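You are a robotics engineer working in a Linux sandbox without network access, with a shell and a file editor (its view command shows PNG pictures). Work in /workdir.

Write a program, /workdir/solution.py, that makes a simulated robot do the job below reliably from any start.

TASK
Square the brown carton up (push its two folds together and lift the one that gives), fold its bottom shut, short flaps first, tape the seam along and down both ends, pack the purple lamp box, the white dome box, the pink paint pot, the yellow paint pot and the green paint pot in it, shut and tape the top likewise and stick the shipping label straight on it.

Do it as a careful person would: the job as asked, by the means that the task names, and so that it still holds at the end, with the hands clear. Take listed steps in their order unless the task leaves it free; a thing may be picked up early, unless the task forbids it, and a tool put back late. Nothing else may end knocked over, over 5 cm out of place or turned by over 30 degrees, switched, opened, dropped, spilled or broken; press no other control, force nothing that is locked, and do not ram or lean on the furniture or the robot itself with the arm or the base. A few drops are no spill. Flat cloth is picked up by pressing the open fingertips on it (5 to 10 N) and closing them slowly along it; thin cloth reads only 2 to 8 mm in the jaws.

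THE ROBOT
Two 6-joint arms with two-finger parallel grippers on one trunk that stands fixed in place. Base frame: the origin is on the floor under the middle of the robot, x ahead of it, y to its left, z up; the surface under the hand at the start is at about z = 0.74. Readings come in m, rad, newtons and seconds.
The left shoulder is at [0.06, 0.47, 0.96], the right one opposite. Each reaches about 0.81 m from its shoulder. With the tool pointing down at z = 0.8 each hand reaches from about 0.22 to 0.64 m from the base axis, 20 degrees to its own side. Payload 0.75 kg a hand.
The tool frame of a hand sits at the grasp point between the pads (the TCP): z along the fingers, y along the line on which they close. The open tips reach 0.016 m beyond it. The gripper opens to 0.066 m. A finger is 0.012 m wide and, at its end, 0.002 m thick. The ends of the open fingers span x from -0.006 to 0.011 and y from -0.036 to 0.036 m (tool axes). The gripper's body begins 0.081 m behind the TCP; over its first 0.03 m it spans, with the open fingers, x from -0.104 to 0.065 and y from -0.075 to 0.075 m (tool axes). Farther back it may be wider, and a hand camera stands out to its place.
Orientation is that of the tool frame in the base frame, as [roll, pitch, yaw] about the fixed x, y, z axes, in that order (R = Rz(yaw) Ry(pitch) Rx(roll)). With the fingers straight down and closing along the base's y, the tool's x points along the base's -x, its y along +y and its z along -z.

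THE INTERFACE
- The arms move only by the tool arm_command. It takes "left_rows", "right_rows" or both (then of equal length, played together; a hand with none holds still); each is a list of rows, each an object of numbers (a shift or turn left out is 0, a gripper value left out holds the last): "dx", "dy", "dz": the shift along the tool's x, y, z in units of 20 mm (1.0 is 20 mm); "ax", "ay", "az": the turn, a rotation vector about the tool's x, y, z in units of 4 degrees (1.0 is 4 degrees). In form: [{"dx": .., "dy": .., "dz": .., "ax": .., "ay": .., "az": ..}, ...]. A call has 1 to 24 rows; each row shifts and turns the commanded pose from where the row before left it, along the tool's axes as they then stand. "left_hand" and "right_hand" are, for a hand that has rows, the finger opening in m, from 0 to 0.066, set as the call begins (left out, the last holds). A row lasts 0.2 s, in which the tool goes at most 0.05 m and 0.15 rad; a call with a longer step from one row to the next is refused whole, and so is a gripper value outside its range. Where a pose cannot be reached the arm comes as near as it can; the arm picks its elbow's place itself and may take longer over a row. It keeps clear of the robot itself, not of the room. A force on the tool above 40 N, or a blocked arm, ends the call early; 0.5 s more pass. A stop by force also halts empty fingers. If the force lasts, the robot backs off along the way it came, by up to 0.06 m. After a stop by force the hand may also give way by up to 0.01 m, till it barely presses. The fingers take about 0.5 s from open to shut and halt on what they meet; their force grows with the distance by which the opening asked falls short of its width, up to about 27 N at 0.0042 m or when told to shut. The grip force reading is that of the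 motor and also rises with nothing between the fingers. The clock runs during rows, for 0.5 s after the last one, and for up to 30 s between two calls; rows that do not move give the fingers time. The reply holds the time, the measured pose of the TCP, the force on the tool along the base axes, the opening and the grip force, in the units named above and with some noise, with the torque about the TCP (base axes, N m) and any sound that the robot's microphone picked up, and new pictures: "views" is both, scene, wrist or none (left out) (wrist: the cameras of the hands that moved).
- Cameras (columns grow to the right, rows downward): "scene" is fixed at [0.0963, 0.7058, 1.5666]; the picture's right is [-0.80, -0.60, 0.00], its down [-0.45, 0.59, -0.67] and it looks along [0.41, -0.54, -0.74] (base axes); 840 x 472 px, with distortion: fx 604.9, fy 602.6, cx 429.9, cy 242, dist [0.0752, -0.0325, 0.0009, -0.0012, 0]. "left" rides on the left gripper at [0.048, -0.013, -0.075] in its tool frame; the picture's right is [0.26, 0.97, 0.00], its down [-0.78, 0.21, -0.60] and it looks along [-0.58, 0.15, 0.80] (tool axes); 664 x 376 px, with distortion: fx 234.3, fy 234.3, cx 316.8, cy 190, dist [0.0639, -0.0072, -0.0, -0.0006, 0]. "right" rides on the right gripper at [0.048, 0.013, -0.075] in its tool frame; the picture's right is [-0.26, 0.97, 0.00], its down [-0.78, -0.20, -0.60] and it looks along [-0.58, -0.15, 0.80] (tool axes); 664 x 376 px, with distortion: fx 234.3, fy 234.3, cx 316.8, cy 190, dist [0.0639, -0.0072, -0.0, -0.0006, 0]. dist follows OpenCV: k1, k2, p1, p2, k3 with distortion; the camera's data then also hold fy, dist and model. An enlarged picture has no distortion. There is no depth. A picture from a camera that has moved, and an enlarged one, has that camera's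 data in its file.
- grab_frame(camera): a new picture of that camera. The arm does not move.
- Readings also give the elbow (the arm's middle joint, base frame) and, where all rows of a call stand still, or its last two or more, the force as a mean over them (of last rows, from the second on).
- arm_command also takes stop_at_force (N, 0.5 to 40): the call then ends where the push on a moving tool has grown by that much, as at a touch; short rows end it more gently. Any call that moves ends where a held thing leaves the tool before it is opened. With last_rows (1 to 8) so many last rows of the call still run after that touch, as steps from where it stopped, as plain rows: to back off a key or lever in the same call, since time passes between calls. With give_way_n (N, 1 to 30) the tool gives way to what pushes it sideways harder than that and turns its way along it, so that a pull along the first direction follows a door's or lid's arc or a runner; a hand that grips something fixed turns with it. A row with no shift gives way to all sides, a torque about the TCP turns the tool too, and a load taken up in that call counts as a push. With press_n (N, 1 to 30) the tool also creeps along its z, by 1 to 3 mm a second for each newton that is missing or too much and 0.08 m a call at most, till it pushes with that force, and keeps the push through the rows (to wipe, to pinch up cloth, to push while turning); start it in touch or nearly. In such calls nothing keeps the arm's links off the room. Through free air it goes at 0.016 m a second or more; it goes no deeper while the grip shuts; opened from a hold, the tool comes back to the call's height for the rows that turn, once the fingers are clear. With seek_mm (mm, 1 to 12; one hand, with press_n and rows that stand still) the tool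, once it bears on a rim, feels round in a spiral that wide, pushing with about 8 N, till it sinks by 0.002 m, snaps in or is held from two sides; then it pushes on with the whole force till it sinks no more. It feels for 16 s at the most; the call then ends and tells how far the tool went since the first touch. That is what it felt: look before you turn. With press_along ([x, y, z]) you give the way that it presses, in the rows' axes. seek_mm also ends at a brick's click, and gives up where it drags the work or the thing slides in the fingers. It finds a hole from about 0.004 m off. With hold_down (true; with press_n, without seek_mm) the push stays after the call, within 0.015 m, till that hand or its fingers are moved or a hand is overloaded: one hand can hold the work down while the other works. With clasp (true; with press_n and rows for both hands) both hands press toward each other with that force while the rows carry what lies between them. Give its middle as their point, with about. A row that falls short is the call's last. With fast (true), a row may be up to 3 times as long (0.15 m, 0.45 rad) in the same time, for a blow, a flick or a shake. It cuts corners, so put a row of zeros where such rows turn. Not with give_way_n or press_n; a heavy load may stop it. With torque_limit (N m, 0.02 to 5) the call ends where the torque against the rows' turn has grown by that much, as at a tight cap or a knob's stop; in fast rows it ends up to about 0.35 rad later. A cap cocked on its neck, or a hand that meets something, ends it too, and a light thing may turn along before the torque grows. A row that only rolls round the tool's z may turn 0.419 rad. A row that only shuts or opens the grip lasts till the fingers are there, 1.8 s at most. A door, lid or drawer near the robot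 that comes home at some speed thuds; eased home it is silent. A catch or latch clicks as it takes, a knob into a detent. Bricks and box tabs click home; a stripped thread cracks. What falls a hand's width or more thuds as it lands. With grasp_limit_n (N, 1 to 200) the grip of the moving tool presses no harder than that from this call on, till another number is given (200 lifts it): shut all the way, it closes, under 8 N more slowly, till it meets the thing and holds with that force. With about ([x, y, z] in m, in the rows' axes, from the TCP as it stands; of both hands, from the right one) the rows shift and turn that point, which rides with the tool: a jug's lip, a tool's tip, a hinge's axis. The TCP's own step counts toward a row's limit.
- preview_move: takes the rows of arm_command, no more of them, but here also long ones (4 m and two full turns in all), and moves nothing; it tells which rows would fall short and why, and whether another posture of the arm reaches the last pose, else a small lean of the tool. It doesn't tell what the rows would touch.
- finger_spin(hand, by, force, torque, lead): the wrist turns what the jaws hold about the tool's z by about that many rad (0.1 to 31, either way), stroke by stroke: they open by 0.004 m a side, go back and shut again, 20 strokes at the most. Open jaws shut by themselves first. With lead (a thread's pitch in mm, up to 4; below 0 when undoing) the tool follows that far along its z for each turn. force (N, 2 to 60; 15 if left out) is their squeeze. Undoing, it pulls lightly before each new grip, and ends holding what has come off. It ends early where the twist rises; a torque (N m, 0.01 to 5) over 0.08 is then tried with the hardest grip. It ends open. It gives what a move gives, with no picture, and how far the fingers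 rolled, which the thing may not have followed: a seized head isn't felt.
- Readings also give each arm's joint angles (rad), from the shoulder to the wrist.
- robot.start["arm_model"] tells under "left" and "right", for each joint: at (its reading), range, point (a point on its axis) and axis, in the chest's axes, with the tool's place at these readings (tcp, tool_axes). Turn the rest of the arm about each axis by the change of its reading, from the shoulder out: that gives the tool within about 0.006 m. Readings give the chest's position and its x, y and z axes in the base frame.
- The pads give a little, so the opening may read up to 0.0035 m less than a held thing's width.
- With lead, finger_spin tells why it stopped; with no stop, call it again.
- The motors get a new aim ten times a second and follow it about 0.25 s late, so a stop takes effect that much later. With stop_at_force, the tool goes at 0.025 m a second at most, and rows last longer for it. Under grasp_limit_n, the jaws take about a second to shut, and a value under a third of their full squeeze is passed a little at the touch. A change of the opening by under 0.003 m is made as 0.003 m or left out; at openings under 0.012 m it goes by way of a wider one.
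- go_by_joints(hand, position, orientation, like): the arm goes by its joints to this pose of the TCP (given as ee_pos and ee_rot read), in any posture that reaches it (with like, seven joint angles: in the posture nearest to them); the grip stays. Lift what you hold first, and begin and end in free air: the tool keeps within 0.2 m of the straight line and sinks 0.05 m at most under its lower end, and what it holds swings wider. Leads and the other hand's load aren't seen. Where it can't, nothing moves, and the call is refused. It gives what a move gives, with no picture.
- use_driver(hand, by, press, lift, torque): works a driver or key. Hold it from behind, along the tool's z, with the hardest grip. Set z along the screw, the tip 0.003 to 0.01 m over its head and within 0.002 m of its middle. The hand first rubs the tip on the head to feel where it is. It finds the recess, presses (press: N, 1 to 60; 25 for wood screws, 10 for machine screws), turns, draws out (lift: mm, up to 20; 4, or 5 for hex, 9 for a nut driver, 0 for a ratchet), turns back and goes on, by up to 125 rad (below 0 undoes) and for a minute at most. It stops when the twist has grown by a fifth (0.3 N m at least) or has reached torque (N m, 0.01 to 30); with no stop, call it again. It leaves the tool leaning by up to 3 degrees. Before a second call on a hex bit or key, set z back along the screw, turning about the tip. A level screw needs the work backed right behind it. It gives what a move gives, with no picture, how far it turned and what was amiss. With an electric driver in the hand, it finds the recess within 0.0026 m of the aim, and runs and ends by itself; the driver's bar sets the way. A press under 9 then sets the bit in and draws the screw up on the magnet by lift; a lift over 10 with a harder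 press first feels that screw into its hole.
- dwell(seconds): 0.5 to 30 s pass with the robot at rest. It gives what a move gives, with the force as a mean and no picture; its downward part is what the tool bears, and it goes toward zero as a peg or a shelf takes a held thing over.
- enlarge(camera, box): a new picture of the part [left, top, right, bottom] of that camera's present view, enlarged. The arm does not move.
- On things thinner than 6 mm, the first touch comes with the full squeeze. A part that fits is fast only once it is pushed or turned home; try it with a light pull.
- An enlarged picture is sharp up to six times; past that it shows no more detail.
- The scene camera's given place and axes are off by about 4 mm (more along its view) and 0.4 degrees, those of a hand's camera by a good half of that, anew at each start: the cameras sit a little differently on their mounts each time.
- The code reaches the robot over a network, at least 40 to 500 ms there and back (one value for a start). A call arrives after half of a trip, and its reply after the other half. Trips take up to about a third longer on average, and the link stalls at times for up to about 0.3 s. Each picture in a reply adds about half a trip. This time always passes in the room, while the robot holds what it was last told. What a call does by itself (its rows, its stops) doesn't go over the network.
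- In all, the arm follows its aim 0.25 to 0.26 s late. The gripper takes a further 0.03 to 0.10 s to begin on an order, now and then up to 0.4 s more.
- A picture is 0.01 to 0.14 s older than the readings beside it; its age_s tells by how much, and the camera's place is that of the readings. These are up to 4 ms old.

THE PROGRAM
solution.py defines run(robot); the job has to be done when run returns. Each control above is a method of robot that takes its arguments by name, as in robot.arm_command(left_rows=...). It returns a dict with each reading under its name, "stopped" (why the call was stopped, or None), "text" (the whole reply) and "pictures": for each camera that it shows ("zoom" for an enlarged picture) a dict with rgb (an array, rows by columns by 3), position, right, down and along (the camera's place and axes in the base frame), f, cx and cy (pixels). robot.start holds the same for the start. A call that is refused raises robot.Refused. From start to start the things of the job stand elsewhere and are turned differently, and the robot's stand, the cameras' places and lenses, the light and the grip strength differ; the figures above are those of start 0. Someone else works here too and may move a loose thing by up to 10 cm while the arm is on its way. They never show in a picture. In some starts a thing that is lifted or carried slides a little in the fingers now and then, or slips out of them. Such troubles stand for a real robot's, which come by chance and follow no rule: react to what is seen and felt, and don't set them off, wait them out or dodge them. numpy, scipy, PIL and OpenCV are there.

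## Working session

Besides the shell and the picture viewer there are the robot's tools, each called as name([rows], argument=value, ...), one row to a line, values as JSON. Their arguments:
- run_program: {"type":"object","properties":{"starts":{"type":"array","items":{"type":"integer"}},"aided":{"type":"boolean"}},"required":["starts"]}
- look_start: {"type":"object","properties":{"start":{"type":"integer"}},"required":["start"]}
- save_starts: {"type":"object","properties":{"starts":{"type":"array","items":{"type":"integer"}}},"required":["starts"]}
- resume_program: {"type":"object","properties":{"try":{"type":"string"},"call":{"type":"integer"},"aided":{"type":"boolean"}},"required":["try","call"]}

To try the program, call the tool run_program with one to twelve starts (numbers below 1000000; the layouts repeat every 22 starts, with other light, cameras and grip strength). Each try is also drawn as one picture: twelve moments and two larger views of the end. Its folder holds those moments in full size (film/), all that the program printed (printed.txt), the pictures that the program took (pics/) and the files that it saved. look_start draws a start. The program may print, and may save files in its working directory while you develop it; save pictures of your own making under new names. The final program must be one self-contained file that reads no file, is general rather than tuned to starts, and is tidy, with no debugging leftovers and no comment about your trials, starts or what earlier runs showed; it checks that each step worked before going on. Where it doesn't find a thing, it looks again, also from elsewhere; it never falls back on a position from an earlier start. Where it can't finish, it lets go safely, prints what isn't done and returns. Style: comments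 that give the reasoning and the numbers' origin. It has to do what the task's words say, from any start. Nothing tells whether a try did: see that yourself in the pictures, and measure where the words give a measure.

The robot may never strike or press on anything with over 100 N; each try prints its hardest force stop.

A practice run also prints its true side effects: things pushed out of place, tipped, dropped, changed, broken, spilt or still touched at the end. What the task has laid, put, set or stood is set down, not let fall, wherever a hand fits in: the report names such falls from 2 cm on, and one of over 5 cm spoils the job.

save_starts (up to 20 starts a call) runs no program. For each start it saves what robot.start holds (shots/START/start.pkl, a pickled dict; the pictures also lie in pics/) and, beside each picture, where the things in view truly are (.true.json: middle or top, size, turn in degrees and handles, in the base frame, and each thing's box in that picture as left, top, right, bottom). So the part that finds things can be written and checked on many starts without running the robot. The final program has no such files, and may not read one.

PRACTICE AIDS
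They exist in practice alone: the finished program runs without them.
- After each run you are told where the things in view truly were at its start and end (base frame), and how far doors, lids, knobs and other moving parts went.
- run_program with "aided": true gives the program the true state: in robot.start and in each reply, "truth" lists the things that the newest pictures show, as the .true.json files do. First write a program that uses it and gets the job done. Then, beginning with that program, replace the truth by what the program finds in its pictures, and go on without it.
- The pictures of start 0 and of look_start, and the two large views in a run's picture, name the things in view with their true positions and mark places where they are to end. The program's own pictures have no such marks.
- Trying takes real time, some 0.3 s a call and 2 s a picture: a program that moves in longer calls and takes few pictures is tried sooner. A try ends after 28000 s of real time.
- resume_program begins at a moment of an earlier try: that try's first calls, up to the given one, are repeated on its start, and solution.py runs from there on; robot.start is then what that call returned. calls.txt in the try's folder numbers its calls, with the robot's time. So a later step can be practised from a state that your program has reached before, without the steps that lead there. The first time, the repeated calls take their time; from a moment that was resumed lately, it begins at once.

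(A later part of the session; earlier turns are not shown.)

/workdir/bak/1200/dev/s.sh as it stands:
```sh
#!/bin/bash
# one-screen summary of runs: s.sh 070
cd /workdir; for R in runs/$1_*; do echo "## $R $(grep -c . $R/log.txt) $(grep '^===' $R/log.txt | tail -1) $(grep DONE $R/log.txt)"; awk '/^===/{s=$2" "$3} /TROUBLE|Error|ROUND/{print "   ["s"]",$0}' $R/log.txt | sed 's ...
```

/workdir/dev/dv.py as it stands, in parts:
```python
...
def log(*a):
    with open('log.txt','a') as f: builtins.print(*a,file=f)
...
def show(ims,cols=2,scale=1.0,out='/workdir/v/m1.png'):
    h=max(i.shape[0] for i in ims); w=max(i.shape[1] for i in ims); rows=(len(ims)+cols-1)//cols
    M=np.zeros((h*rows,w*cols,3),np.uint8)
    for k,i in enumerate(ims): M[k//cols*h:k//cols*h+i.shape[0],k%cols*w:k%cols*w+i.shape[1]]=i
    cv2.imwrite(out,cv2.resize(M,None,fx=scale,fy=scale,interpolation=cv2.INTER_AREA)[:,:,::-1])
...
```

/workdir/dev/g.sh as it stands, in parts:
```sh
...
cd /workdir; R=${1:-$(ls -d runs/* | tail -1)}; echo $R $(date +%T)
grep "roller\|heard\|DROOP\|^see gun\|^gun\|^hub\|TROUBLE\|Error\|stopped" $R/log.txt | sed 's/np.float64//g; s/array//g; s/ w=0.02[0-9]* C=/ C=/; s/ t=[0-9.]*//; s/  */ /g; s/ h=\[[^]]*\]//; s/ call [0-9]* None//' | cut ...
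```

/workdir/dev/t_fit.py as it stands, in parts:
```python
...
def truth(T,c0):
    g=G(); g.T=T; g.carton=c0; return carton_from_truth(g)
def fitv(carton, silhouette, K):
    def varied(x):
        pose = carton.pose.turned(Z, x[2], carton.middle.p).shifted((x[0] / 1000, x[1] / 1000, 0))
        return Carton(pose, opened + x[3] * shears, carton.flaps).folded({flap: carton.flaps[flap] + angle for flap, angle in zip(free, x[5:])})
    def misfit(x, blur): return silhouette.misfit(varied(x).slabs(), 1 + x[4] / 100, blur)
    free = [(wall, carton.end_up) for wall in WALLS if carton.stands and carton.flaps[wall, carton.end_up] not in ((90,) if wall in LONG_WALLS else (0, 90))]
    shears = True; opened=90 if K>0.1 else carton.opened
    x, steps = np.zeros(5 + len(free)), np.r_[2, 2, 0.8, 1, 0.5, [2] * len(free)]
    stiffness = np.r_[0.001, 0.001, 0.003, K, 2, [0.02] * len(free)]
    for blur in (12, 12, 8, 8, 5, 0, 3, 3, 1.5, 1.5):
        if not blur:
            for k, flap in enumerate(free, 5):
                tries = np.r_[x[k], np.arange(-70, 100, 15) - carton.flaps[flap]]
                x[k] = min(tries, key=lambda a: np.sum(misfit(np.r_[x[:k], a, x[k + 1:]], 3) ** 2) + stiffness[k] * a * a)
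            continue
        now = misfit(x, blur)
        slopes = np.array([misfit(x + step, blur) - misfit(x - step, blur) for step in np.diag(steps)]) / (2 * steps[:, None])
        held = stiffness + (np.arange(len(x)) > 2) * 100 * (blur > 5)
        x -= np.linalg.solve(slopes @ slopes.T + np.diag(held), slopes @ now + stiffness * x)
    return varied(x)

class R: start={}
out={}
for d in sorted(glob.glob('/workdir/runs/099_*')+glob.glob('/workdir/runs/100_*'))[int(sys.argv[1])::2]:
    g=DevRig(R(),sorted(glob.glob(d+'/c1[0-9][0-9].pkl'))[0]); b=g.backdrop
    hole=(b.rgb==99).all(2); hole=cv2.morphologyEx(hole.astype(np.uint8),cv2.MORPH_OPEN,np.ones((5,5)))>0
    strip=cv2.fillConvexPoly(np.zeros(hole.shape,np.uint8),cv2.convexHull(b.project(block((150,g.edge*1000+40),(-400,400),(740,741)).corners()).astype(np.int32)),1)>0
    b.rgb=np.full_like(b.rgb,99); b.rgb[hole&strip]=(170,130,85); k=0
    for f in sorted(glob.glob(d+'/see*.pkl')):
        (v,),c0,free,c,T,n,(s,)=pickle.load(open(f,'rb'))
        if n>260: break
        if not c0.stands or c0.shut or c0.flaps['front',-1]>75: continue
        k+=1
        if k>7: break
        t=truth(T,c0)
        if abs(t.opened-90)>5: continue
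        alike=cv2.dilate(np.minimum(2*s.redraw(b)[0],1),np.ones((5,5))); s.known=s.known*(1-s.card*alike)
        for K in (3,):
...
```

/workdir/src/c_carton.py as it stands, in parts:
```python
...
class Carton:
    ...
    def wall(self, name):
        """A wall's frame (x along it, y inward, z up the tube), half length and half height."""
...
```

View /workdir/v/m1.png

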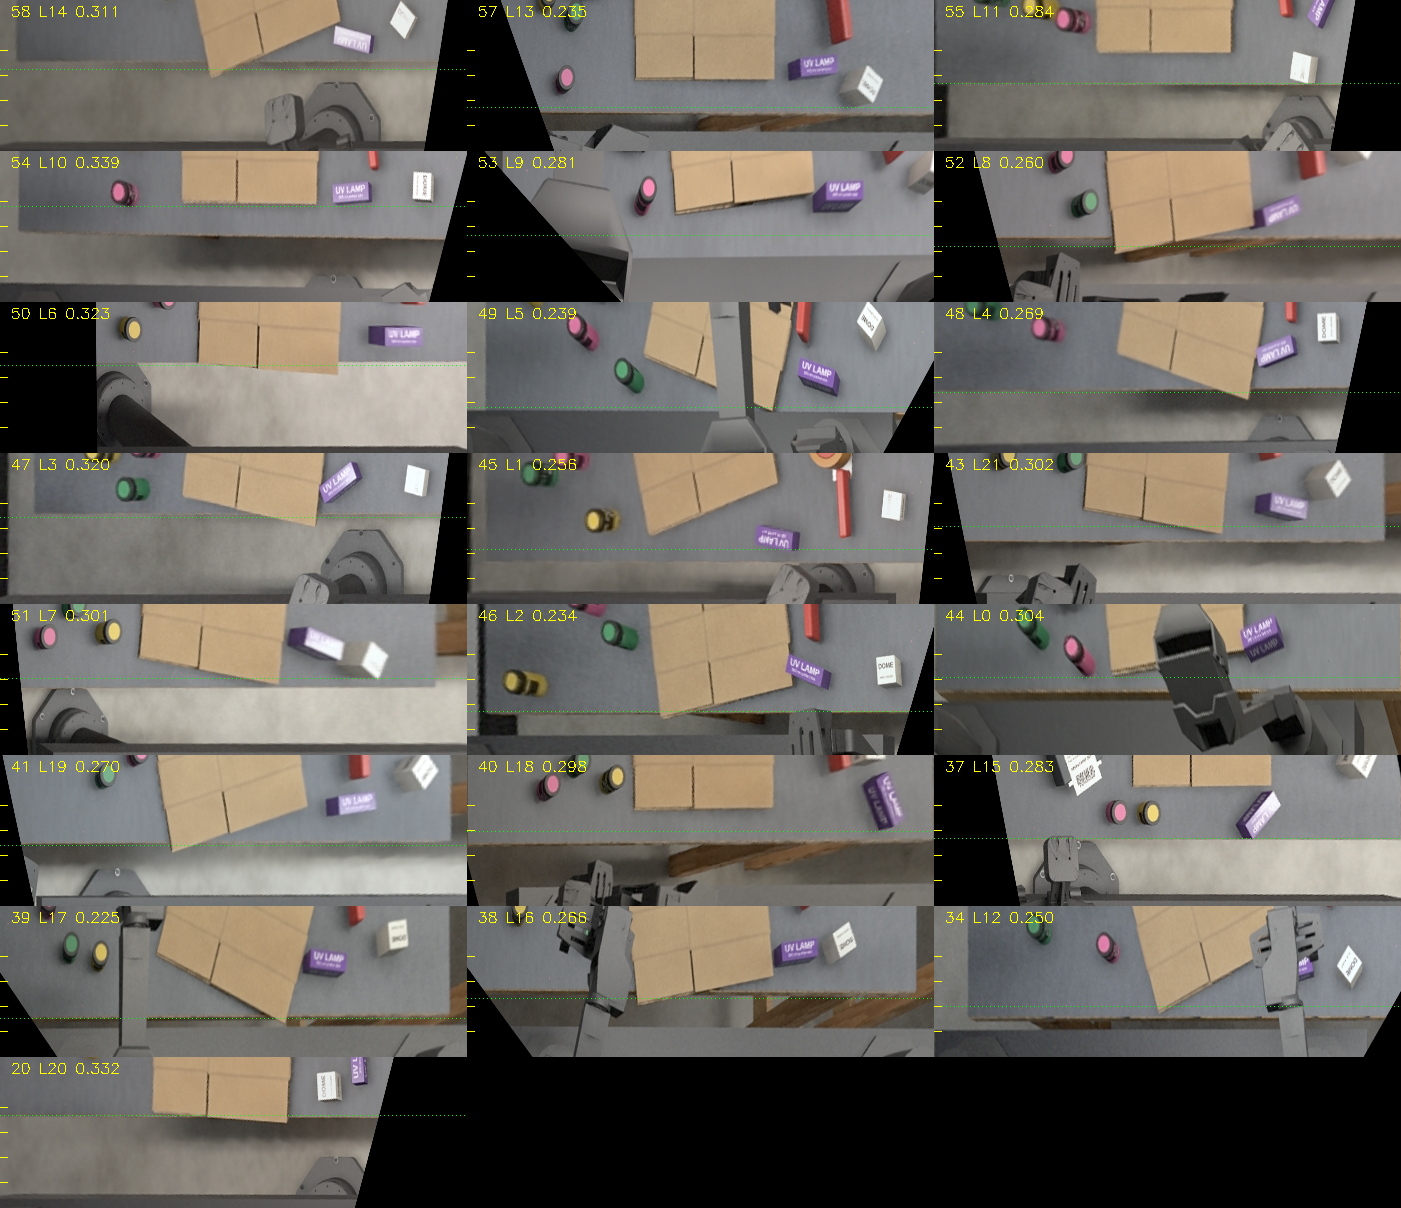

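```bash
cd /workdir/dev && python - <<'E'
s=open('t_fit.py').read()
s=s[:s.index('class R: start')].replace("shears = True; opened=90 if K>0.1 else carton.opened","shears = True; opened=89.5 if K<1000 else 89")+'''
class R: start={}
for d in sorted(glob.glob('/workdir/runs/099_*')+glob.glob('/workdir/runs/100_*'))[int(sys.argv[1])::2]:
    L=open(d+'/log.txt').read().splitlines(); st={int(l.split()[1]):int(l.split()[-3]) for l in L if l.startswith('===')}
    if 9 not in st: continue
    ns=sorted(int(f.split('see')[-1][:-4]) for f in glob.glob(d+'/see*.pkl')); o=d[-2:]
    for k in (5,6,8,15):
        if k not in st: continue
        n=min(n for n in ns if n>st[k]); (v,),c0,free,c,T,n,(s,)=pickle.load(open(f'{d}/see{n:03d}.pkl','rb'))
        t=truth(T,c0); o+=f' |{k} {t.opened:.0f}'
        for K in (1e5,2):
            c=fitv(c0,s,K); pts=lambda c:np.array([c.wall(w)[0]((x*c.wall(w)[1],0,0)) for w in LONG_WALLS for x in (-1,1)])
            e=(pts(c)-pts(t))[:,:2]; o+=f' {np.abs(e-e.mean(0)).max()*1000:4.1f}/{np.linalg.norm(e.mean(0))*1000:4.1f}'
        o+=f' {c.opened:.0f}'
    print(o)
'''
open('t_fit2.py','w').write(s)
E
(python t_fit2.py 0 > /tmp/a0 & python t_fit2.py 1 > /tmp/a1; wait); sort /tmp/a0 /tmp/a1; grep -n "opened\|SQUARE" ../src/*.py | grep -v "c_carton\|f_see" | cut -c1-170
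```

```text
37 |5 88  1.5/ 2.1  0.6/ 1.8 88 |6 88  1.9/ 1.1  1.6/ 1.2 89 |8 88  1.7/ 1.4  1.3/ 1.3 89 |15 89  0.3/ 0.6  0.4/ 0.4 89
40 |5 90  0.9/ 4.5  0.4/ 4.0 90 |6 90  1.6/ 5.0  0.7/ 4.7 90 |8 90  2.0/ 6.5  1.9/ 6.7 90 |15 90  1.6/ 6.2  1.5/ 6.2 89
41 |5 90  0.7/ 5.2  0.4/ 5.3 90 |6 90  0.9/ 4.6  0.7/ 4.3 90 |8 90  1.7/ 5.5  1.7/ 5.5 89 |15 89  1.5/ 5.7  1.4/ 5.8 89
43 |5 89  2.8/ 8.8  3.5/ 8.8 90 |6 91  3.6/ 5.6  2.2/ 5.5 90 |8 91  3.6/ 7.7  3.1/ 7.6 90 |15 91  4.4/ 8.0  3.4/ 8.0 90
44 |5 92  2.9/ 2.6  2.4/ 2.1 89 |6 89  5.2/ 4.4  5.7/ 3.6 90 |8 89  1.0/ 2.9  1.3/ 3.4 90 |15 91  3.2/ 9.1  2.2/ 8.8 90
45 |5 89  0.4/ 3.2  0.3/ 3.1 89 |6 89  0.3/ 2.5  0.4/ 2.7 89 |8 89  1.8/ 3.4  1.4/ 3.4 89 |15 89  0.7/ 3.1  0.7/ 3.1 89
46 |5 89  0.5/ 4.5  0.5/ 4.6 90 |6 89  0.3/ 4.7  0.4/ 4.7 89 |8 89  0.3/ 4.2  0.3/ 4.1 89 |15 89  0.8/ 4.4  0.8/ 4.3 89
47 |5 89  0.5/ 1.7  0.4/ 1.9 89 |6 89  0.6/ 1.4  0.7/ 1.3 88 |8 89  0.1/ 1.0  0.4/ 0.7 89 |15 88  0.6/ 1.6  0.3/ 1.5 89
48 |5 88  1.9/ 4.1  1.8/ 4.0 89 |6 88  1.6/ 3.6  1.3/ 3.6 89 |8 89  1.4/ 3.3  1.3/ 3.5 88 |15 88  1.4/ 4.3  0.7/ 4.3 88
49 |5 91  8.1/ 6.4  5.9/ 5.3 90 |6 89  1.8/ 6.7  2.5/ 5.9 90 |8 91  2.3/ 8.2  1.2/ 8.1 90 |15 91  2.3/ 5.2  1.5/ 4.7 90
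50 |5 88  1.8/ 4.5  0.2/ 4.7 88 |6 88  1.9/ 2.3  1.5/ 2.4 89 |8 88  2.6/ 3.6  2.7/ 3.6 89 |15 88  1.9/ 3.4  1.8/ 3.5 89
51 |5 91  2.3/ 2.8  0.5/ 3.7 91 |6 91  3.7/ 2.1  1.6/ 2.2 90 |8 91  2.3/ 0.3  1.7/ 0.3 90 |15 89  1.8/ 0.5  1.6/ 0.7 90
53 |5 91  2.0/ 2.2  0.9/ 2.2 90 |6 91  2.6/ 5.2  1.5/ 5.0 90 |8 91  2.0/ 5.1  1.5/ 5.1 89 |15 91  1.8/ 5.4  1.2/ 5.3 90
54 |5 88  2.0/ 4.0  1.8/ 4.1 89 |6 89  2.3/ 6.5  1.7/ 5.9 88 |8 89  0.2/ 8.3  1.1/ 8.3 88 |15 88  1.5/ 4.7  1.8/ 4.7 88
55 |5 90  1.9/ 1.6  1.3/ 1.9 89 |6 89  1.0/ 2.3  0.3/ 2.2 90 |8 89  1.5/ 3.2  1.6/ 2.2 90 |15 90  1.4/ 2.8  0.5/ 2.0 90
57 |5 89  4.1/ 6.2  3.0/ 6.2 90 |6 90  1.4/ 6.5  0.5/ 6.6 90 |8 90  1.1/ 5.7  1.2/ 5.6 89 |15 90  1.1/ 5.6  1.1/ 5.4 89
58 |5 90  2.8/ 4.4  2.7/ 4.4 89 |6 89  0.6/ 3.5  0.4/ 3.5 89 |8 90  0.9/ 3.0  0.6/ 3.2 90 |15 89  0.6/ 3.3  1.3/ 4.0 90
../src/g_cell.py:218:        if FLAT != carton.opened < 4.5:
../src/i_square.py:18:    frame = carton.pose * Pose(np.multiply.outer(share, X) * WIDE * (max(np.cos(a), 0) - max(np.cos(np.radians(carton.opened)), 0)))
../src/i_square.py:36:        shifts, turns = (np.arange(-8, 9) * 0.015, np.arange(-4, 5) * 7.0) if carton.opened < 15 else ([0.0], [0.0])
../src/i_square.py:39:        slid = Carton(ways[:, -1], carton.opened)
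../src/i_square.py:46:        angles = np.maximum((0, 35, 65, 90, OVERBENT), carton.opened)
../src/i_square.py:53:        sliding = [carton_gaps(ways[:, step], carton.opened) for step in range(5)]
../src/i_square.py:90:        self.carton = Carton(way[-1], self.carton.opened)
../src/i_square.py:97:        self.carton = Carton(way[-1], self.carton.opened)
../src/i_square.py:137:        ready, flat = {hand: forward(hand, track[1]) for hand, track in tracks.items()}, self.carton.opened
../src/i_square.py:156:        start = self.carton.opened
../src/i_square.py:178:        self.share, self.level, start = share, dict.fromkeys(HANDS, 0.0), self.carton.opened
../src/i_square.py:214:            sweep += Carton(on_folds(Carton(way[-1], self.carton.opened), OVERBENT, share)[0], OVERBENT).slabs() + WORK_SPACE
../src/i_square.py:228:            self.carton.opened = max(self.carton.opened, 8)        # no longer known to be flat
../src/i_square.py:230:        if self.carton.opened < 86:
../src/j_turn.py:116:        if self.carton.opened < 85 and not self.carton.shut:
../src/j_turn.py:143:                    goal = Carton(middle * carton.middle.inv() * carton.pose, carton.opened, carton.flaps)
../src/l_tape.py:273:        self.carton.opened = SQUARE
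```

```bash
cd /workdir; sed 's/np.float64//g' runs/100_start50/log.txt | awk '/^=== 17 /{p=1} p' | cut -c1-250 | head -40; cat src/m_label.py
```

```text
=== 17 label n 532 clock 1400.7
   SAW n=533 d=0.009 moved=2 mid=[ 0.417 -0.013  0.793] open=89.0 f1=90 b1=90 | err=[-2.4 -1.2  1. ] [0.1 0.1 1. ] true open=88 90 90
   ROUND gun 535 moved [-5. -4.  0.] true [-6. -6.  0.]
SAVED label_1_0 after call 535
  label 25 -30 0 0.0 0.23 0.0 -0.043
  label 25 -30 180 0.0 0.23 0.0 -0.043
  label 25 -15 0 4.62 0.32 0.0 -0.043
  label 25 -15 180 0.0 0.55 0.0 -0.043
  label 25 0 0 4.42 0.08 0.0 0.043
  label 25 0 180 0.01 0.08 0.0 0.043
  label 25 15 0 4.72 0.08 0.0 0.043
  label 25 15 180 3.19 0.09 0.0 -0.043
  label 25 30 0 3.84 0.08 0.0 0.043
  label 25 30 180 3.25 0.49 0.0 0.043
  label 32 -30 0 0.05 0.32 0.0 -0.043
  label 32 -30 180 0.07 0.16 0.0 -0.043
  label 32 -15 0 0.0 1.99 0.02 -0.043
  label 32 -15 180 0.0 2.22 0.02 -0.043
  label 32 0 0 0.0 0.11 0.0 0.043
  label 32 0 180 0.0 0.08 0.0 0.043
  label 32 15 0 0.07 0.08 0.0 0.043
  label 32 15 180 0.03 0.08 0.0 0.043
  label 32 30 0 0.69 0.08 0.0 0.043
  label 32 30 180 0.5 0.08 0.0 0.043
  label 40 -30 0 0.82 0.09 0.0 -0.043
  label 40 -30 180 0.52 0.11 0.0 -0.043
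  label 40 0 0 0.0 0.26 0.0 0.043
  label 40 0 180 0.0 0.15 0.0 0.043
  label 40 15 0 0.01 0.08 0.0 0.043
  label 40 15 180 0.0 0.08 0.0 0.043
  label 40 30 0 0.43 0.08 0.0 0.043
  label 40 30 180 0.28 0.08 0.0 0.043
   SAW label 538 [8.5 3.5 0. ] err (array([7.5, 3.1, 0. ]), (0.5))
   HELD label gripped n=543/543 w=0.0061 in tool=[  5. -15.  43.] tilt=0 yaw=-74.0
   call 545 stopped in row 7 (left hand): the arm was blocked (hand on something outside); the commanded pose is now the measured one ['stopped in row 7 (left hand): the arm was blocked (hand on something outside); the commanded pose is now the measu
TROUBLE 547 a move was stopped (stopped in row 7 (left hand): the arm was blocked (hand on something outside); the commanded pose is now the measured one) label:47 move:186 play:140 after_stop:148
[trouble] n=547 t=1428.3
   l p=[0.555 0.249 0.831] e=[0 0 6] a=[-0.3 -0.5  0.4] F=[ 6 -3 -3] w=0.0001 eq=[ 0.1 -0.6  0.1  0.2  0.4  0.1] q=[ 0.71  0.69  1.74 -1.61  0.88 -2.46]
   r p=[ 0.367 -0.407  1.088] e=[-1  1 -1] a=[-0.   0.2  0. ] F=[5 0 3] w=0.0498 eq=[ 0.3  0.   0.2 -0.1  0.   0.3] q=[ 0.2  -0.3   1.81 -0.    1.41  0.  ]
   CARTON  n=547: c=[0.476, 0.055, 0.792] yaw=-42.0 tilt=90 Fb=90 Lb=90 Bt=90 Ft=90 Lt=96 Rt=93 Lw=88


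# ---------------------------------------------------------------- the label

class Labelling(Taping):

    def plan_label(self):
        """The left hand's grip on the label's free end, and its tracks to take the label and to lay it."""
        label, deck, found = self.things["label"], self.carton.deck, []
        on_feeder = self.gaps("left", self.obstacles("left", ["label"], other_arm=False), 0.03, tips=2)
        on_carton = self.gaps("left", self.obstacles("left", ["label"], other_arm=False), 0.002, tips=3)
        for tilt, skew, roll in zip(*grid([25, 32, 40], [-30, -15, 0, 15, 30], [0, 180])):
            R = turn(Z, skew) @ turn(X, -tilt) @ axes_zy(Y, Z) @ turn(Z, roll)
            grip = tip_at(vec(0, -0.057 + 0.017, 0), R)
            take = (label * grip)[None]
            ready = take.shifted(-0.04 * label.R[:, 1])
            x, y = grid([0.0, 0.02], [-0.043, 0.043])
            lay = deck * Pose(np.c_[x, y, 0 * x + 0.009], turn(Z, 90)) * grip
            try:
                _, pick, one = best_track(self.left, stack([ready.shifted(Z * 0.05), ready, take, take.shifted(Z * 0.06)]),
                                          lambda q, k: crowding(on_feeder(q), 0.001, 0.01))
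                i, put, two = best_track(self.left, stack([lay.shifted(Z * 0.1), lay]), lambda q, k: crowding(on_carton(q), 0.0, 0.004),
                                         50 * x, near=pick[0])
                found.append((one + two + (skew / 20) ** 2 + (tilt - 25) / 10, grip, pick, put, lay[i]))
                log("  label", tilt, skew, roll, round(one, 2), round(two, 2), x[i], y[i])
            except Trouble:
                pass
        if not found:
            raise NoRoom("the label cannot be reached")
        return min(found, key=lambda f: f[0])[1:]

    def label(self):
        if "label" not in self.things:
            self.things["label"] = self.search("label", self.things["feeder"])
        grip, pick, put, lay = self.plan_label()
        deck, goal = self.carton.deck, lay * grip.inv()
        self.go("left", pick[0], 0.03)
        shift = self.see_thing("label", "left")
        ready, take = (shift * forward("left", q) for q in pick[1:3])
        for pose in (ready, take):
            self.move(left=pose, speed=0.05)
            self.settle("left")
        self.grip("left", 0.0)
        self.held("left", "label", "gripped")
        inward = self.things.pop("label").R[:, 1]
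        self.move(left=take.shifted(0.02 * Z - 0.01 * inward), speed=0.03)
        self.move(left=take.shifted(0.09 * Z - 0.03 * inward), speed=0.05)
        self.held("left", "label", "lifted")
        self.left.load = [block((-38, 38), (-40, 57), (-60, 0), grip.inv())]
        self.go("left", put[0])
        self.left.load = []
        self.held("left", "label", "over")
        # The label is too thin to be felt, but it can be seen to have left its feeder.
        feeder = self.things["feeder"]
        seen = find_thing("label", [self.look("scene", Slab(feeder, (0.08, 0.09, 0.02)).corners())], feeder)
        if seen and seen.gap(feeder)[0] < 0.03:
            self.things["label"] = seen
            raise Trouble("the label is still on its feeder")
        self.save("over")
        # It hangs down by about 45 degrees: its far end touches first, and the rest is swung down about that end.
        arc = [lay.shifted(deck.R @ vec(0.097 * (np.cos(a) - 1), 0, 0.097 * np.sin(a) - 0.009 * a)) for a in np.radians([55, 46, 35, 25, 15, 7, 0])]
        self.move(left=arc[0], speed=0.06)
        self.settle("left")
        self.move(left=arc[1:], speed=0.04)
        self.held("left", "label", "laid")
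        x, y, _ = deck.inv()(goal.p)
        self.press_on("right", deck, [(x - 0.035, y, 0)], 0.0, 8, self.sweep("left", self.left.q, 0.02), 0.03, self.carton)
        self.grip("left", 0.012)
        self.move(left=lay.shifted(deck.R @ vec(0.04, 0, 0.004)), speed=0.03)
        self.move(left=lay.shifted(deck.R @ vec(0.06, 0, 0.055)), speed=0.06)
        self.park("left")
        for along in (0, 0.038):
            self.let_go("right")
            self.press_on("right", deck, [(x + along, y, 0)], 0.0, 8, [], 0.025, self.carton)
        self.let_go("right")
        self.park("right")
        self.held("left", "label", "stuck")
        expected = deck * Pose((x, y, 0.001), turn(Z, 90))
        seen = find_thing("label", [self.look("scene", Slab(deck, (0.14, 0.11, 0.01)).corners())], expected)
        log("label", seen and (np.round(deck.inv()(seen.p) * 1000), seen.gap(expected)))
        if not seen or seen.gap(expected)[0] > 0.04:
            raise Trouble("the label is not on the carton")
        self.packed["label"] = deck.inv() * seen
        if seen.gap(expected)[1] > 5:
            print(f"Not done well: the label is {seen.gap(expected)[1]:.0f} degrees askew.")
```

```bash
cd /workdir; sed 's/np.float64//g' runs/100_start50/log.txt | awk '/^=== 17 /{p=1} p' | grep -v "^  label" | cut -c1-250 | tail -22; grep "SAW label\|HELD label gripped" runs/09[5-9]_*/log.txt runs/100_*/log.txt | sed 's/np.float64//g; s/runs.//; s/.log.txt://; s/array//' | paste - - | cut -c1-220; ls runs/100_start50/pics | grep left.png | tail -3; python - <<'E'
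import sys; sys.path.insert(0,'dev')
from dv import *
fs=sorted(glob.glob('runs/100_start50/pics/*left.png'))[-2:]+sorted(glob.glob('runs/100_start48/pics/*left.png'))[-1:]+sorted(glob.glob('runs/100_start43/pics/*left.png'))[-1:]
show([np.clip(255*(cv2.imread(f)[:,:,::-1]/255)**0.6,0,255).astype(np.uint8) for f in fs],2)
E
```

```text
   CARTON  n=547: c=[0.476, 0.055, 0.792] yaw=-42.0 tilt=90 Fb=90 Lb=90 Bt=90 Ft=90 Lt=96 Rt=93 Lw=88
   SAW n=552 d=0.008 moved=0 mid=[ 0.417 -0.013  0.793] open=89.0 f1=90 b1=90 | err=[-2.2 -1.4  1. ] [0.1 0.1 1. ] true open=88 90 90
   ROUND gun 554 moved [-5. -4.  0.] true [-6. -6.  0.]
SAVED label_1_1 after call 554
   SAW label 559 [7.1 3.1 0. ] err (array([6.5, 2. , 0. ]), (0.6))
   HELD label gripped n=563/563 w=0.0001 in tool=[  3. -15.  45.] tilt=0 yaw=-75.0
   HELD label lifted n=565/565 w=0.0001 in tool=[ 3. 11. 49.] tilt=39 yaw=-74.0
   HELD label over n=566/566 w=0.0001 in tool=[ 0. 11. 47.] tilt=39 yaw=-131.0
SAVED over after call 567
   HELD label laid n=571/571 w=0.0001 in tool=[  1. -12.  46.] tilt=8 yaw=-131.0 deck=[ 9. 43. 10.]
hold 0.010426211438571809 [ 0.8515  0.7208  1.1347  0.      1.2861 -2.6201]
pressed right [-0.1  0.6  0.2]
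hold 0.010023643623774605 [ 0.9174  0.725   1.1269  0.      1.2897 -2.5542]
pressed right [-0.4  1.3  0.1]
hold 0.023997286661302297 [ 0.9883  0.74    1.0993  0.      1.3023 -2.4834]
pressed right [-1.8  0.8 -0.1]
   HELD label stuck n=591/591 w=0.0122 in tool=[-193. -434.  243.] tilt=0 yaw=-132.0 deck=[11. 43. -1.]
label (array([12., 42.,  1.]), ((0.012020815280171314), (0.3107883045805856)))
   SAW n=599 d=0.013 moved=1 mid=[ 0.416 -0.014  0.793] open=89.0 f1=90 b1=90 | err=[-2.8 -1.8  1. ] [0.1 0.  1.1] true open=88 90 90
   ROUND gun 601 moved [-5. -4.  0.] true [-6. -6.  0.]
SAVED end after call 601
DONE 1542.2 cpu 169.824580994
095_start20   SAW label 605 [1.5 0.  0. ] err (([ 1.8, -0.7,  0. ]), (0.5))	095_start20   HELD label gripped n=612/612 w=0.0 in tool=[  3. -14.  50.] tilt=0 yaw=-68.0
095_start25   SAW label 567 None err None	095_start25   SAW label 579 None err None
095_start25   SAW label 591 None err None	095_start25   SAW label 603 [-0.2 -0.4  0. ] err (([-0.3,  0.1,  0. ]), (1.6))
095_start25   HELD label gripped n=607/607 w=0.0 in tool=[  4. -19.  50.] tilt=0 yaw=-78.0	095_start26   SAW label 543 [-1.5 -3.5  0. ] err (([-2.1, -4.1,  0. ]), (0.7))
095_start26   HELD label gripped n=551/551 w=0.0031 in tool=[ 8. 18. 53.] tilt=0 yaw=-88.0	095_start27   SAW label 574 [-0.  1.  0.] err (([2.2, 0. , 0. ]), (0.9))
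095_start27   HELD label gripped n=580/580 w=0.002 in tool=[ 4. 15. 49.] tilt=0 yaw=-93.0	095_start28   SAW label 530 None err None
095_start28   SAW label 544 [0.8 0.5 0. ] err (([ 0.1, -0.5,  0. ]), (0.2))	095_start28   HELD label gripped n=552/552 w=0.0002 in tool=[  3. -18.  51.] tilt=0 yaw=-73.0
095_start32   SAW label 516 [ 2.8 -0.9  0. ] err (([ 4.4, -1.5,  0. ]), (0.0))	095_start32   HELD label gripped n=523/523 w=0.0015 in tool=[ 6. 17. 49.] tilt=0 yaw=-89.0
095_start33   SAW label 529 [-3.  -0.1  0. ] err (([-2.9, -1.5,  0. ]), (0.3))	095_start33   HELD label gripped n=537/537 w=0.0013 in tool=[ 8. 16. 55.] tilt=0 yaw=-89.0
095_start34   SAW label 545 [-6.5  0.5  0. ] err (([-6.8, -0.4,  0. ]), (0.1))	095_start34   HELD label gripped n=550/550 w=0.0029 in tool=[ -8. -22.  55.] tilt=1 yaw=-82.0
095_start38   SAW label 510 [-7. -1.  0.] err (([-5.8, -2.9,  0. ]), (0.7))	095_start38   HELD label gripped n=517/517 w=0.0031 in tool=[ 8. 22. 58.] tilt=0 yaw=-89.0
095_start39   SAW label 505 [-2. -3.  0.] err (([-4.4, -1.6,  0. ]), (0.8))	095_start39   HELD label gripped n=509/509 w=0.0032 in tool=[ 5. 19. 55.] tilt=0 yaw=-71.0
099_start37   SAW label 614 [1.  1.5 0. ] err (([0.9, 0.2, 0. ]), (0.1))	099_start37   HELD label gripped n=618/618 w=0.0015 in tool=[  3. -16.  50.] tilt=0 yaw=-64.0
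099_start40   SAW label 563 [-1.8 -0.1  0. ] err (([-2.6, -0.6,  0. ]), (0.6))	099_start40   HELD label gripped n=567/567 w=0.0002 in tool=[ 6. 16. 53.] tilt=0 yaw=-90.0
099_start41   SAW label 509 [ 0.  -0.5  0. ] err (([-1.6, -2.2,  0. ]), (0.5))	099_start41   HELD label gripped n=515/515 w=0.0016 in tool=[ 7. 17. 53.] tilt=0 yaw=-70.0
099_start44   SAW label 581 [ 2.5 -0.5  0. ] err (([2.6, 1.1, 0. ]), (0.4))	099_start44   HELD label gripped n=584/584 w=0.001 in tool=[  5. -16.  49.] tilt=0 yaw=-83.0
099_start46   SAW label 549 [ 1.4 -2.   0. ] err (([-0.7, -1.3,  0. ]), (0.4))	099_start46   HELD label gripped n=555/555 w=0.0016 in tool=[-19. -26.  45.] tilt=15 yaw=-66.0
099_start51   SAW label 531 [ 2.  -0.5  0. ] err (([ 1.6, -0.8,  0. ]), (0.5))	099_start51   HELD label gripped n=535/535 w=0.0015 in tool=[ 6. 18. 50.] tilt=0 yaw=-62.0
100_start43   SAW label 563 [-4.1 -0.5  0. ] err (([-3.5, -1.2,  0. ]), (0.0))	100_start43   HELD label gripped n=567/567 w=0.0022 in tool=[ 5. 22. 55.] tilt=0 yaw=-87.0
100_start45   SAW label 579 [ 2.  -1.3  0. ] err (([ 1.5, -1.7,  0. ]), (0.1))	100_start45   HELD label gripped n=586/586 w=0.0 in tool=[  2. -15.  51.] tilt=0 yaw=-89.0
100_start47   SAW label 571 [3.1 0.2 0. ] err (([3.2, 0.3, 0. ]), (0.2))	100_start47   HELD label gripped n=578/578 w=0.0 in tool=[  5. -18.  48.] tilt=0 yaw=-80.0
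100_start48   SAW label 675 [ 6.5 -3.   0. ] err (([ 5.5, -3.2,  0. ]), (0.8))	100_start48   HELD label gripped n=680/680 w=0.0 in tool=[ 8. 13. 46.] tilt=0 yaw=-88.0
100_start49   SAW label 605 [ 2.7 -1.9  0. ] err (([ 5.4, -2.1,  0. ]), (1.2))	100_start49   HELD label gripped n=611/611 w=0.0016 in tool=[ 7. 14. 46.] tilt=0 yaw=-93.0
100_start50   SAW label 538 [8.5 3.5 0. ] err (([7.5, 3.1, 0. ]), (0.5))	100_start50   HELD label gripped n=543/543 w=0.0061 in tool=[  5. -15.  43.] tilt=0 yaw=-74.0
100_start50   SAW label 559 [7.1 3.1 0. ] err (([6.5, 2. , 0. ]), (0.6))	100_start50   HELD label gripped n=563/563 w=0.0001 in tool=[  3. -15.  45.] tilt=0 yaw=-75.0
100_start53   SAW label 592 [2.5 0.5 0. ] err (([ 2.5, -1.7,  0. ]), (0.2))	100_start53   HELD label gripped n=599/599 w=0.0 in tool=[ 5. 13. 49.] tilt=0 yaw=-119.0
100_start55   SAW label 632 [ 9. -2.  0.] err (([ 9. , -2.2,  0. ]), (0.0))	100_start55   HELD label gripped n=637/637 w=0.0056 in tool=[ 5. 16. 42.] tilt=0 yaw=-90.0
100_start57   SAW label 549 [ 8.3 -0.8  0. ] err (([ 9.3, -2.2,  0. ]), (0.3))	100_start57   HELD label gripped n=556/556 w=0.0002 in tool=[ 7. 14. 43.] tilt=0 yaw=-90.0
475_left.png
594_left.png
616_left.png
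```

View /workdir/v/m1.png

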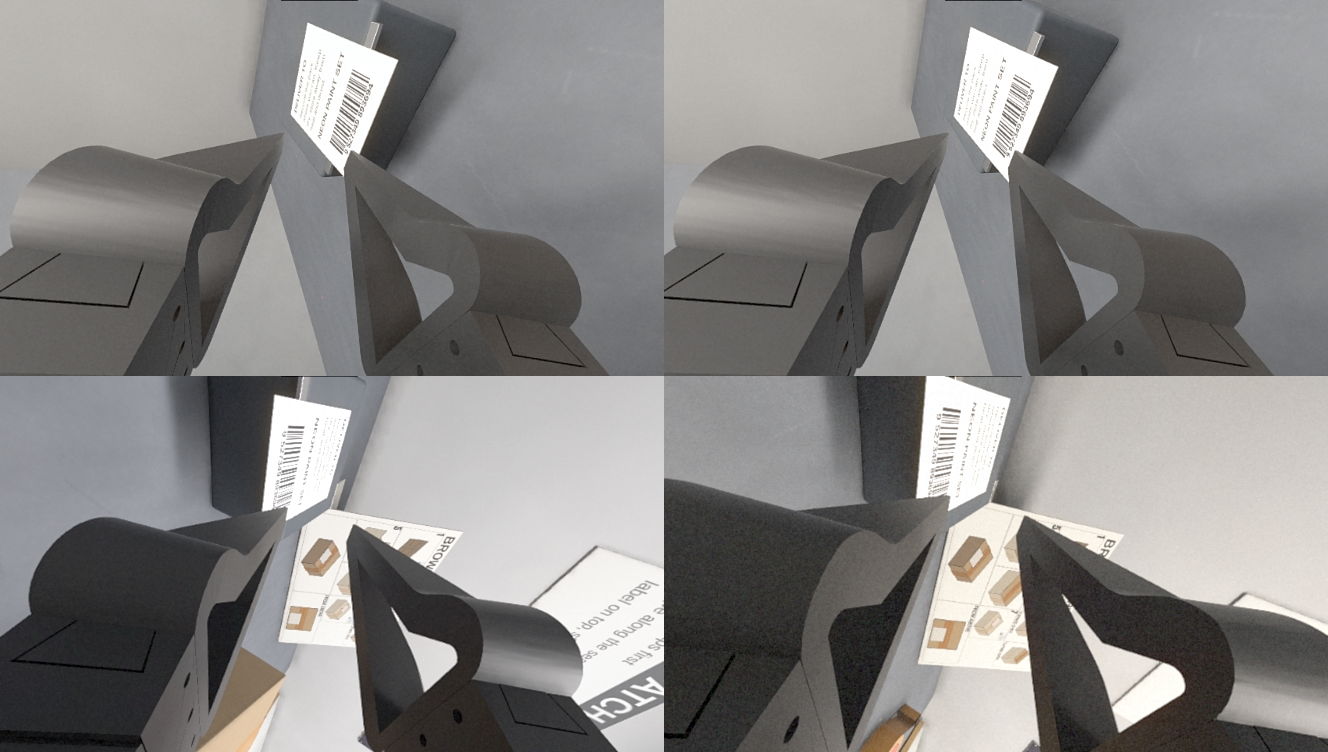

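```bash
cd /workdir; ls; wc -l src/*; cat dev/ed.py; cat dev/s.sh
```

```text
bak
dev
pics
runs
shots
solution.py
src
st
start0
v
     6 src/0_head.txt
   274 src/a_core.py
   231 src/b_rig.py
   127 src/c_carton.py
   148 src/d_calib.py
   220 src/e_plan.py
   271 src/f_see.py
   291 src/g_cell.py
   215 src/h_carry.py
   231 src/i_square.py
   173 src/j_turn.py
    86 src/k_flaps.py
   273 src/l_tape.py
    85 src/m_label.py
    93 src/p_job.py
  2724 total
def sub(p,old,new,cnt=1):
    p='/workdir/'+p; s=open(p).read(); assert s.count(old)>=1,(p,old); open(p,'w').write(s.replace(old,new) if cnt==0 else s.replace(old,new,cnt))
def cut(p,a,b,new):
    p='/workdir/'+p; s=open(p).read(); i=s.index(a); j=s.index(b,i) if b else len(s); open(p,'w').write(s[:i]+new+s[j:])
#!/bin/bash
# one-screen summary of runs: s.sh 070
cd /workdir; for R in runs/$1_*; do echo "## $R $(grep '^===' $R/log.txt | tail -1) $(grep '^DONE' $R/log.txt | cut -c1-22) $(grep '^label' $R/log.txt | sed 's/np.float64//g; s/array//g' | cut -c1-70)"; awk '/^===/{s=$2" "$3} /^TROUBLE|Error|^dv\./{print "   ["s"]",$0}' $R/log.txt | sed 's/np.float64//g' | cut -c1-${W:-170} | uniq | head -${N:-6}; done
```

```bash
cd /workdir; cat src/m_label.py; cat src/p_job.py
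```

```text
# ---------------------------------------------------------------- the label

class Labelling(Taping):

    def plan_label(self):
        """The left hand's grip on the label's free end, and its tracks to take the label and to lay it."""
        label, deck, found = self.things["label"], self.carton.deck, []
        on_feeder = self.gaps("left", self.obstacles("left", ["label"], other_arm=False), 0.03, tips=2)
        on_carton = self.gaps("left", self.obstacles("left", ["label"], other_arm=False), 0.002, tips=3)
        for tilt, skew, roll in zip(*grid([25, 32, 40], [-30, -15, 0, 15, 30], [0, 180])):
            R = turn(Z, skew) @ turn(X, -tilt) @ axes_zy(Y, Z) @ turn(Z, roll)
            grip = tip_at(vec(0, -0.057 + 0.017, 0), R)
            take = (label * grip)[None]
            ready = take.shifted(-0.04 * label.R[:, 1])
            x, y = grid([0.0, 0.02], [-0.043, 0.043])
            lay = deck * Pose(np.c_[x, y, 0 * x + 0.009], turn(Z, 90)) * grip
            try:
                _, pick, one = best_track(self.left, stack([ready.shifted(Z * 0.05), ready, take, take.shifted(Z * 0.06)]),
                                          lambda q, k: crowding(on_feeder(q), 0.001, 0.01))
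                i, put, two = best_track(self.left, stack([lay.shifted(Z * 0.1), lay]), lambda q, k: crowding(on_carton(q), 0.0, 0.004),
                                         50 * x, near=pick[0])
                found.append((one + two + (skew / 20) ** 2 + (tilt - 25) / 10, grip, pick, put, lay[i]))
                log("  label", tilt, skew, roll, round(one, 2), round(two, 2), x[i], y[i])
            except Trouble:
                pass
        if not found:
            raise NoRoom("the label cannot be reached")
        return min(found, key=lambda f: f[0])[1:]

    def label(self):
        if "label" not in self.things:
            self.things["label"] = self.search("label", self.things["feeder"])
        grip, pick, put, lay = self.plan_label()
        deck, goal = self.carton.deck, lay * grip.inv()
        self.go("left", pick[0], 0.03)
        shift = self.see_thing("label", "left")
        ready, take = (shift * forward("left", q) for q in pick[1:3])
        for pose in (ready, take):
            self.move(left=pose, speed=0.05)
            self.settle("left")
        self.grip("left", 0.0)
        self.held("left", "label", "gripped")
        inward = self.things.pop("label").R[:, 1]
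        self.move(left=take.shifted(0.02 * Z - 0.01 * inward), speed=0.03)
        self.move(left=take.shifted(0.09 * Z - 0.03 * inward), speed=0.05)
        self.held("left", "label", "lifted")
        self.left.load = [block((-38, 38), (-40, 57), (-60, 0), grip.inv())]
        self.go("left", put[0])
        self.left.load = []
        self.held("left", "label", "over")
        # The label is too thin to be felt, but it can be seen to have left its feeder.
        feeder = self.things["feeder"]
        seen = find_thing("label", [self.look("scene", Slab(feeder, (0.08, 0.09, 0.02)).corners())], feeder)
        if seen and seen.gap(feeder)[0] < 0.03:
            self.things["label"] = seen
            raise Trouble("the label is still on its feeder")
        self.save("over")
        # It hangs down by about 45 degrees: its far end touches first, and the rest is swung down about that end.
        arc = [lay.shifted(deck.R @ vec(0.097 * (np.cos(a) - 1), 0, 0.097 * np.sin(a) - 0.009 * a)) for a in np.radians([55, 46, 35, 25, 15, 7, 0])]
        self.move(left=arc[0], speed=0.06)
        self.settle("left")
        self.move(left=arc[1:], speed=0.04)
        self.held("left", "label", "laid")
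        x, y, _ = deck.inv()(goal.p)
        self.press_on("right", deck, [(x - 0.035, y, 0)], 0.0, 8, self.sweep("left", self.left.q, 0.02), 0.03, self.carton)
        self.grip("left", 0.012)
        self.move(left=lay.shifted(deck.R @ vec(0.04, 0, 0.004)), speed=0.03)
        self.move(left=lay.shifted(deck.R @ vec(0.06, 0, 0.055)), speed=0.06)
        self.park("left")
        for along in (0, 0.038):
            self.let_go("right")
            self.press_on("right", deck, [(x + along, y, 0)], 0.0, 8, [], 0.025, self.carton)
        self.let_go("right")
        self.park("right")
        self.held("left", "label", "stuck")
        expected = deck * Pose((x, y, 0.001), turn(Z, 90))
        seen = find_thing("label", [self.look("scene", Slab(deck, (0.14, 0.11, 0.01)).corners())], expected)
        log("label", seen and (np.round(deck.inv()(seen.p) * 1000), seen.gap(expected)))
        if not seen or seen.gap(expected)[0] > 0.04:
            raise Trouble("the label is not on the carton")
        self.packed["label"] = deck.inv() * seen
        if seen.gap(expected)[1] > 5:
            print(f"Not done well: the label is {seen.gap(expected)[1]:.0f} degrees askew.")


# ------------------------------------------------------------------ the job

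TRIES = 7


class Job(Labelling):

    def withdraw(self):
        """Let go of everything safely and bring the hands clear."""
        for hand in HANDS:
            arm = self.arms[hand]
            if arm.carried and not self.has(hand, arm.carried):
                # It has slipped out, and is to be looked for below the hand.
                self.fallen.add(arm.carried)
                below = self.taken[0].shifted((arm.aim.p - forward(hand, self.taken[2]).p) * [1, 1, 0])
                inside = self.carton.deck.inv() * below
                if self.carton.shut and self.carton.end_up > 0 and arm.carried in ITEMS and (np.abs(inside.p[:2]) < (LONG / 2, WIDE / 2)).all():
                    self.packed[arm.carried] = inside.shifted(2 * BOARD * Z)
                else:
                    self.things[arm.carried] = below
                arm.unload()
            if np.abs(arm.q - self.rests[hand]).max() > 0.2 and not arm.carried:
                arm.unload()
                self.grip(hand, min(self.opening(hand) + 0.012, OPEN))
                self.back_off(hand)
        for hand in HANDS:
            if self.arms[hand].carried:
                self.back_off(hand)
                self.park(OTHER[hand])
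                if self.arms[hand].carried == "gun":
                    self.put_gun_back()
                else:
                    self.set_down(hand, *self.taken)

    def back_off(self, hand):
        """Draw a hand back along its fingers or upward, whichever has more room."""
        arm, here = self.arms[hand], self.at(hand)
        outward = np.array([unit(Z * up - here.R[:, 2] * (1 - up)) for up in ((1,) if arm.carried else (0, 0.3, 0.6, 1))])
        gaps = self.gaps(hand, self.obstacles(hand), self.opening(hand))
        try:
            track = best_track(arm, stack([here.shifted(outward * way) for way in (0.02, 0.06)]),
                               lambda q, k: 4 - 100 * gaps(q), near=50 * arm.q)[1]
            self.move(**{hand: forward(hand, track[-1])}, speed=0.06)
        except Trouble:
            pass

    def attempt(self, step, *arguments):
        """Do a step from a fresh look at the table; if it goes wrong, let go and begin it again."""
        self.leeway = 0.0
        for self.tries in range(TRIES):
            try:
                if self.tries:
                    self.withdraw()
                self.look_round()
                self.save(f"{step.__name__}{''.join(map(str, arguments))}_{self.carton.end_up * self.carton.stands}_{self.tries}")
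                if step != self.square:
                    self.clear(WORK_SPACE)
                return step(*arguments)
            except Trouble as trouble:
                print(f"Trouble: {trouble}.")
                self.trouble(trouble)
                if isinstance(trouble, NoRoom):
                    self.leeway = min(self.leeway + 0.004, 0.012)
        raise Trouble("the step failed each time")

    def steps(self):
        """What is to be done, in order: its words, its method and that method's arguments."""
        def shutting(end):
            return [(f"fold the short {end} flaps", self.fold_short_flaps), (f"fold the long {end} flaps", self.fold_long_flaps),
                    (f"tape the {end}", self.tape)]
        return [("square the carton", self.square), ("stand it bottom up", self.stand_up, -1), *shutting("bottom"),
                ("lay it on its side", self.lay_down), ("stand it upright", self.stand_up, 1), ("spread its long flaps", self.splay),
                *[(f"pack the {name} {'box' if name in ('lamp', 'dome') else 'pot'}", self.pack, name) for name in ITEMS],
                ("move the goods clear of the flaps", self.make_way), *shutting("top"), ("stick the label on", self.label)]


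def run(robot):
    job = Job(robot)
    steps = job.steps()
    try:
        job.survey()
        while steps:
            job.attempt(*steps[0][1:])
            steps.pop(0)
        print("The carton is packed, taped and labelled.")
    except Trouble as trouble:
        print(f"Stopped, as {trouble}. Not done: {', '.join(step[0] for step in steps)}.")
        with suppress(Trouble):
            job.withdraw()
            for hand in HANDS:
                job.park(hand)
```

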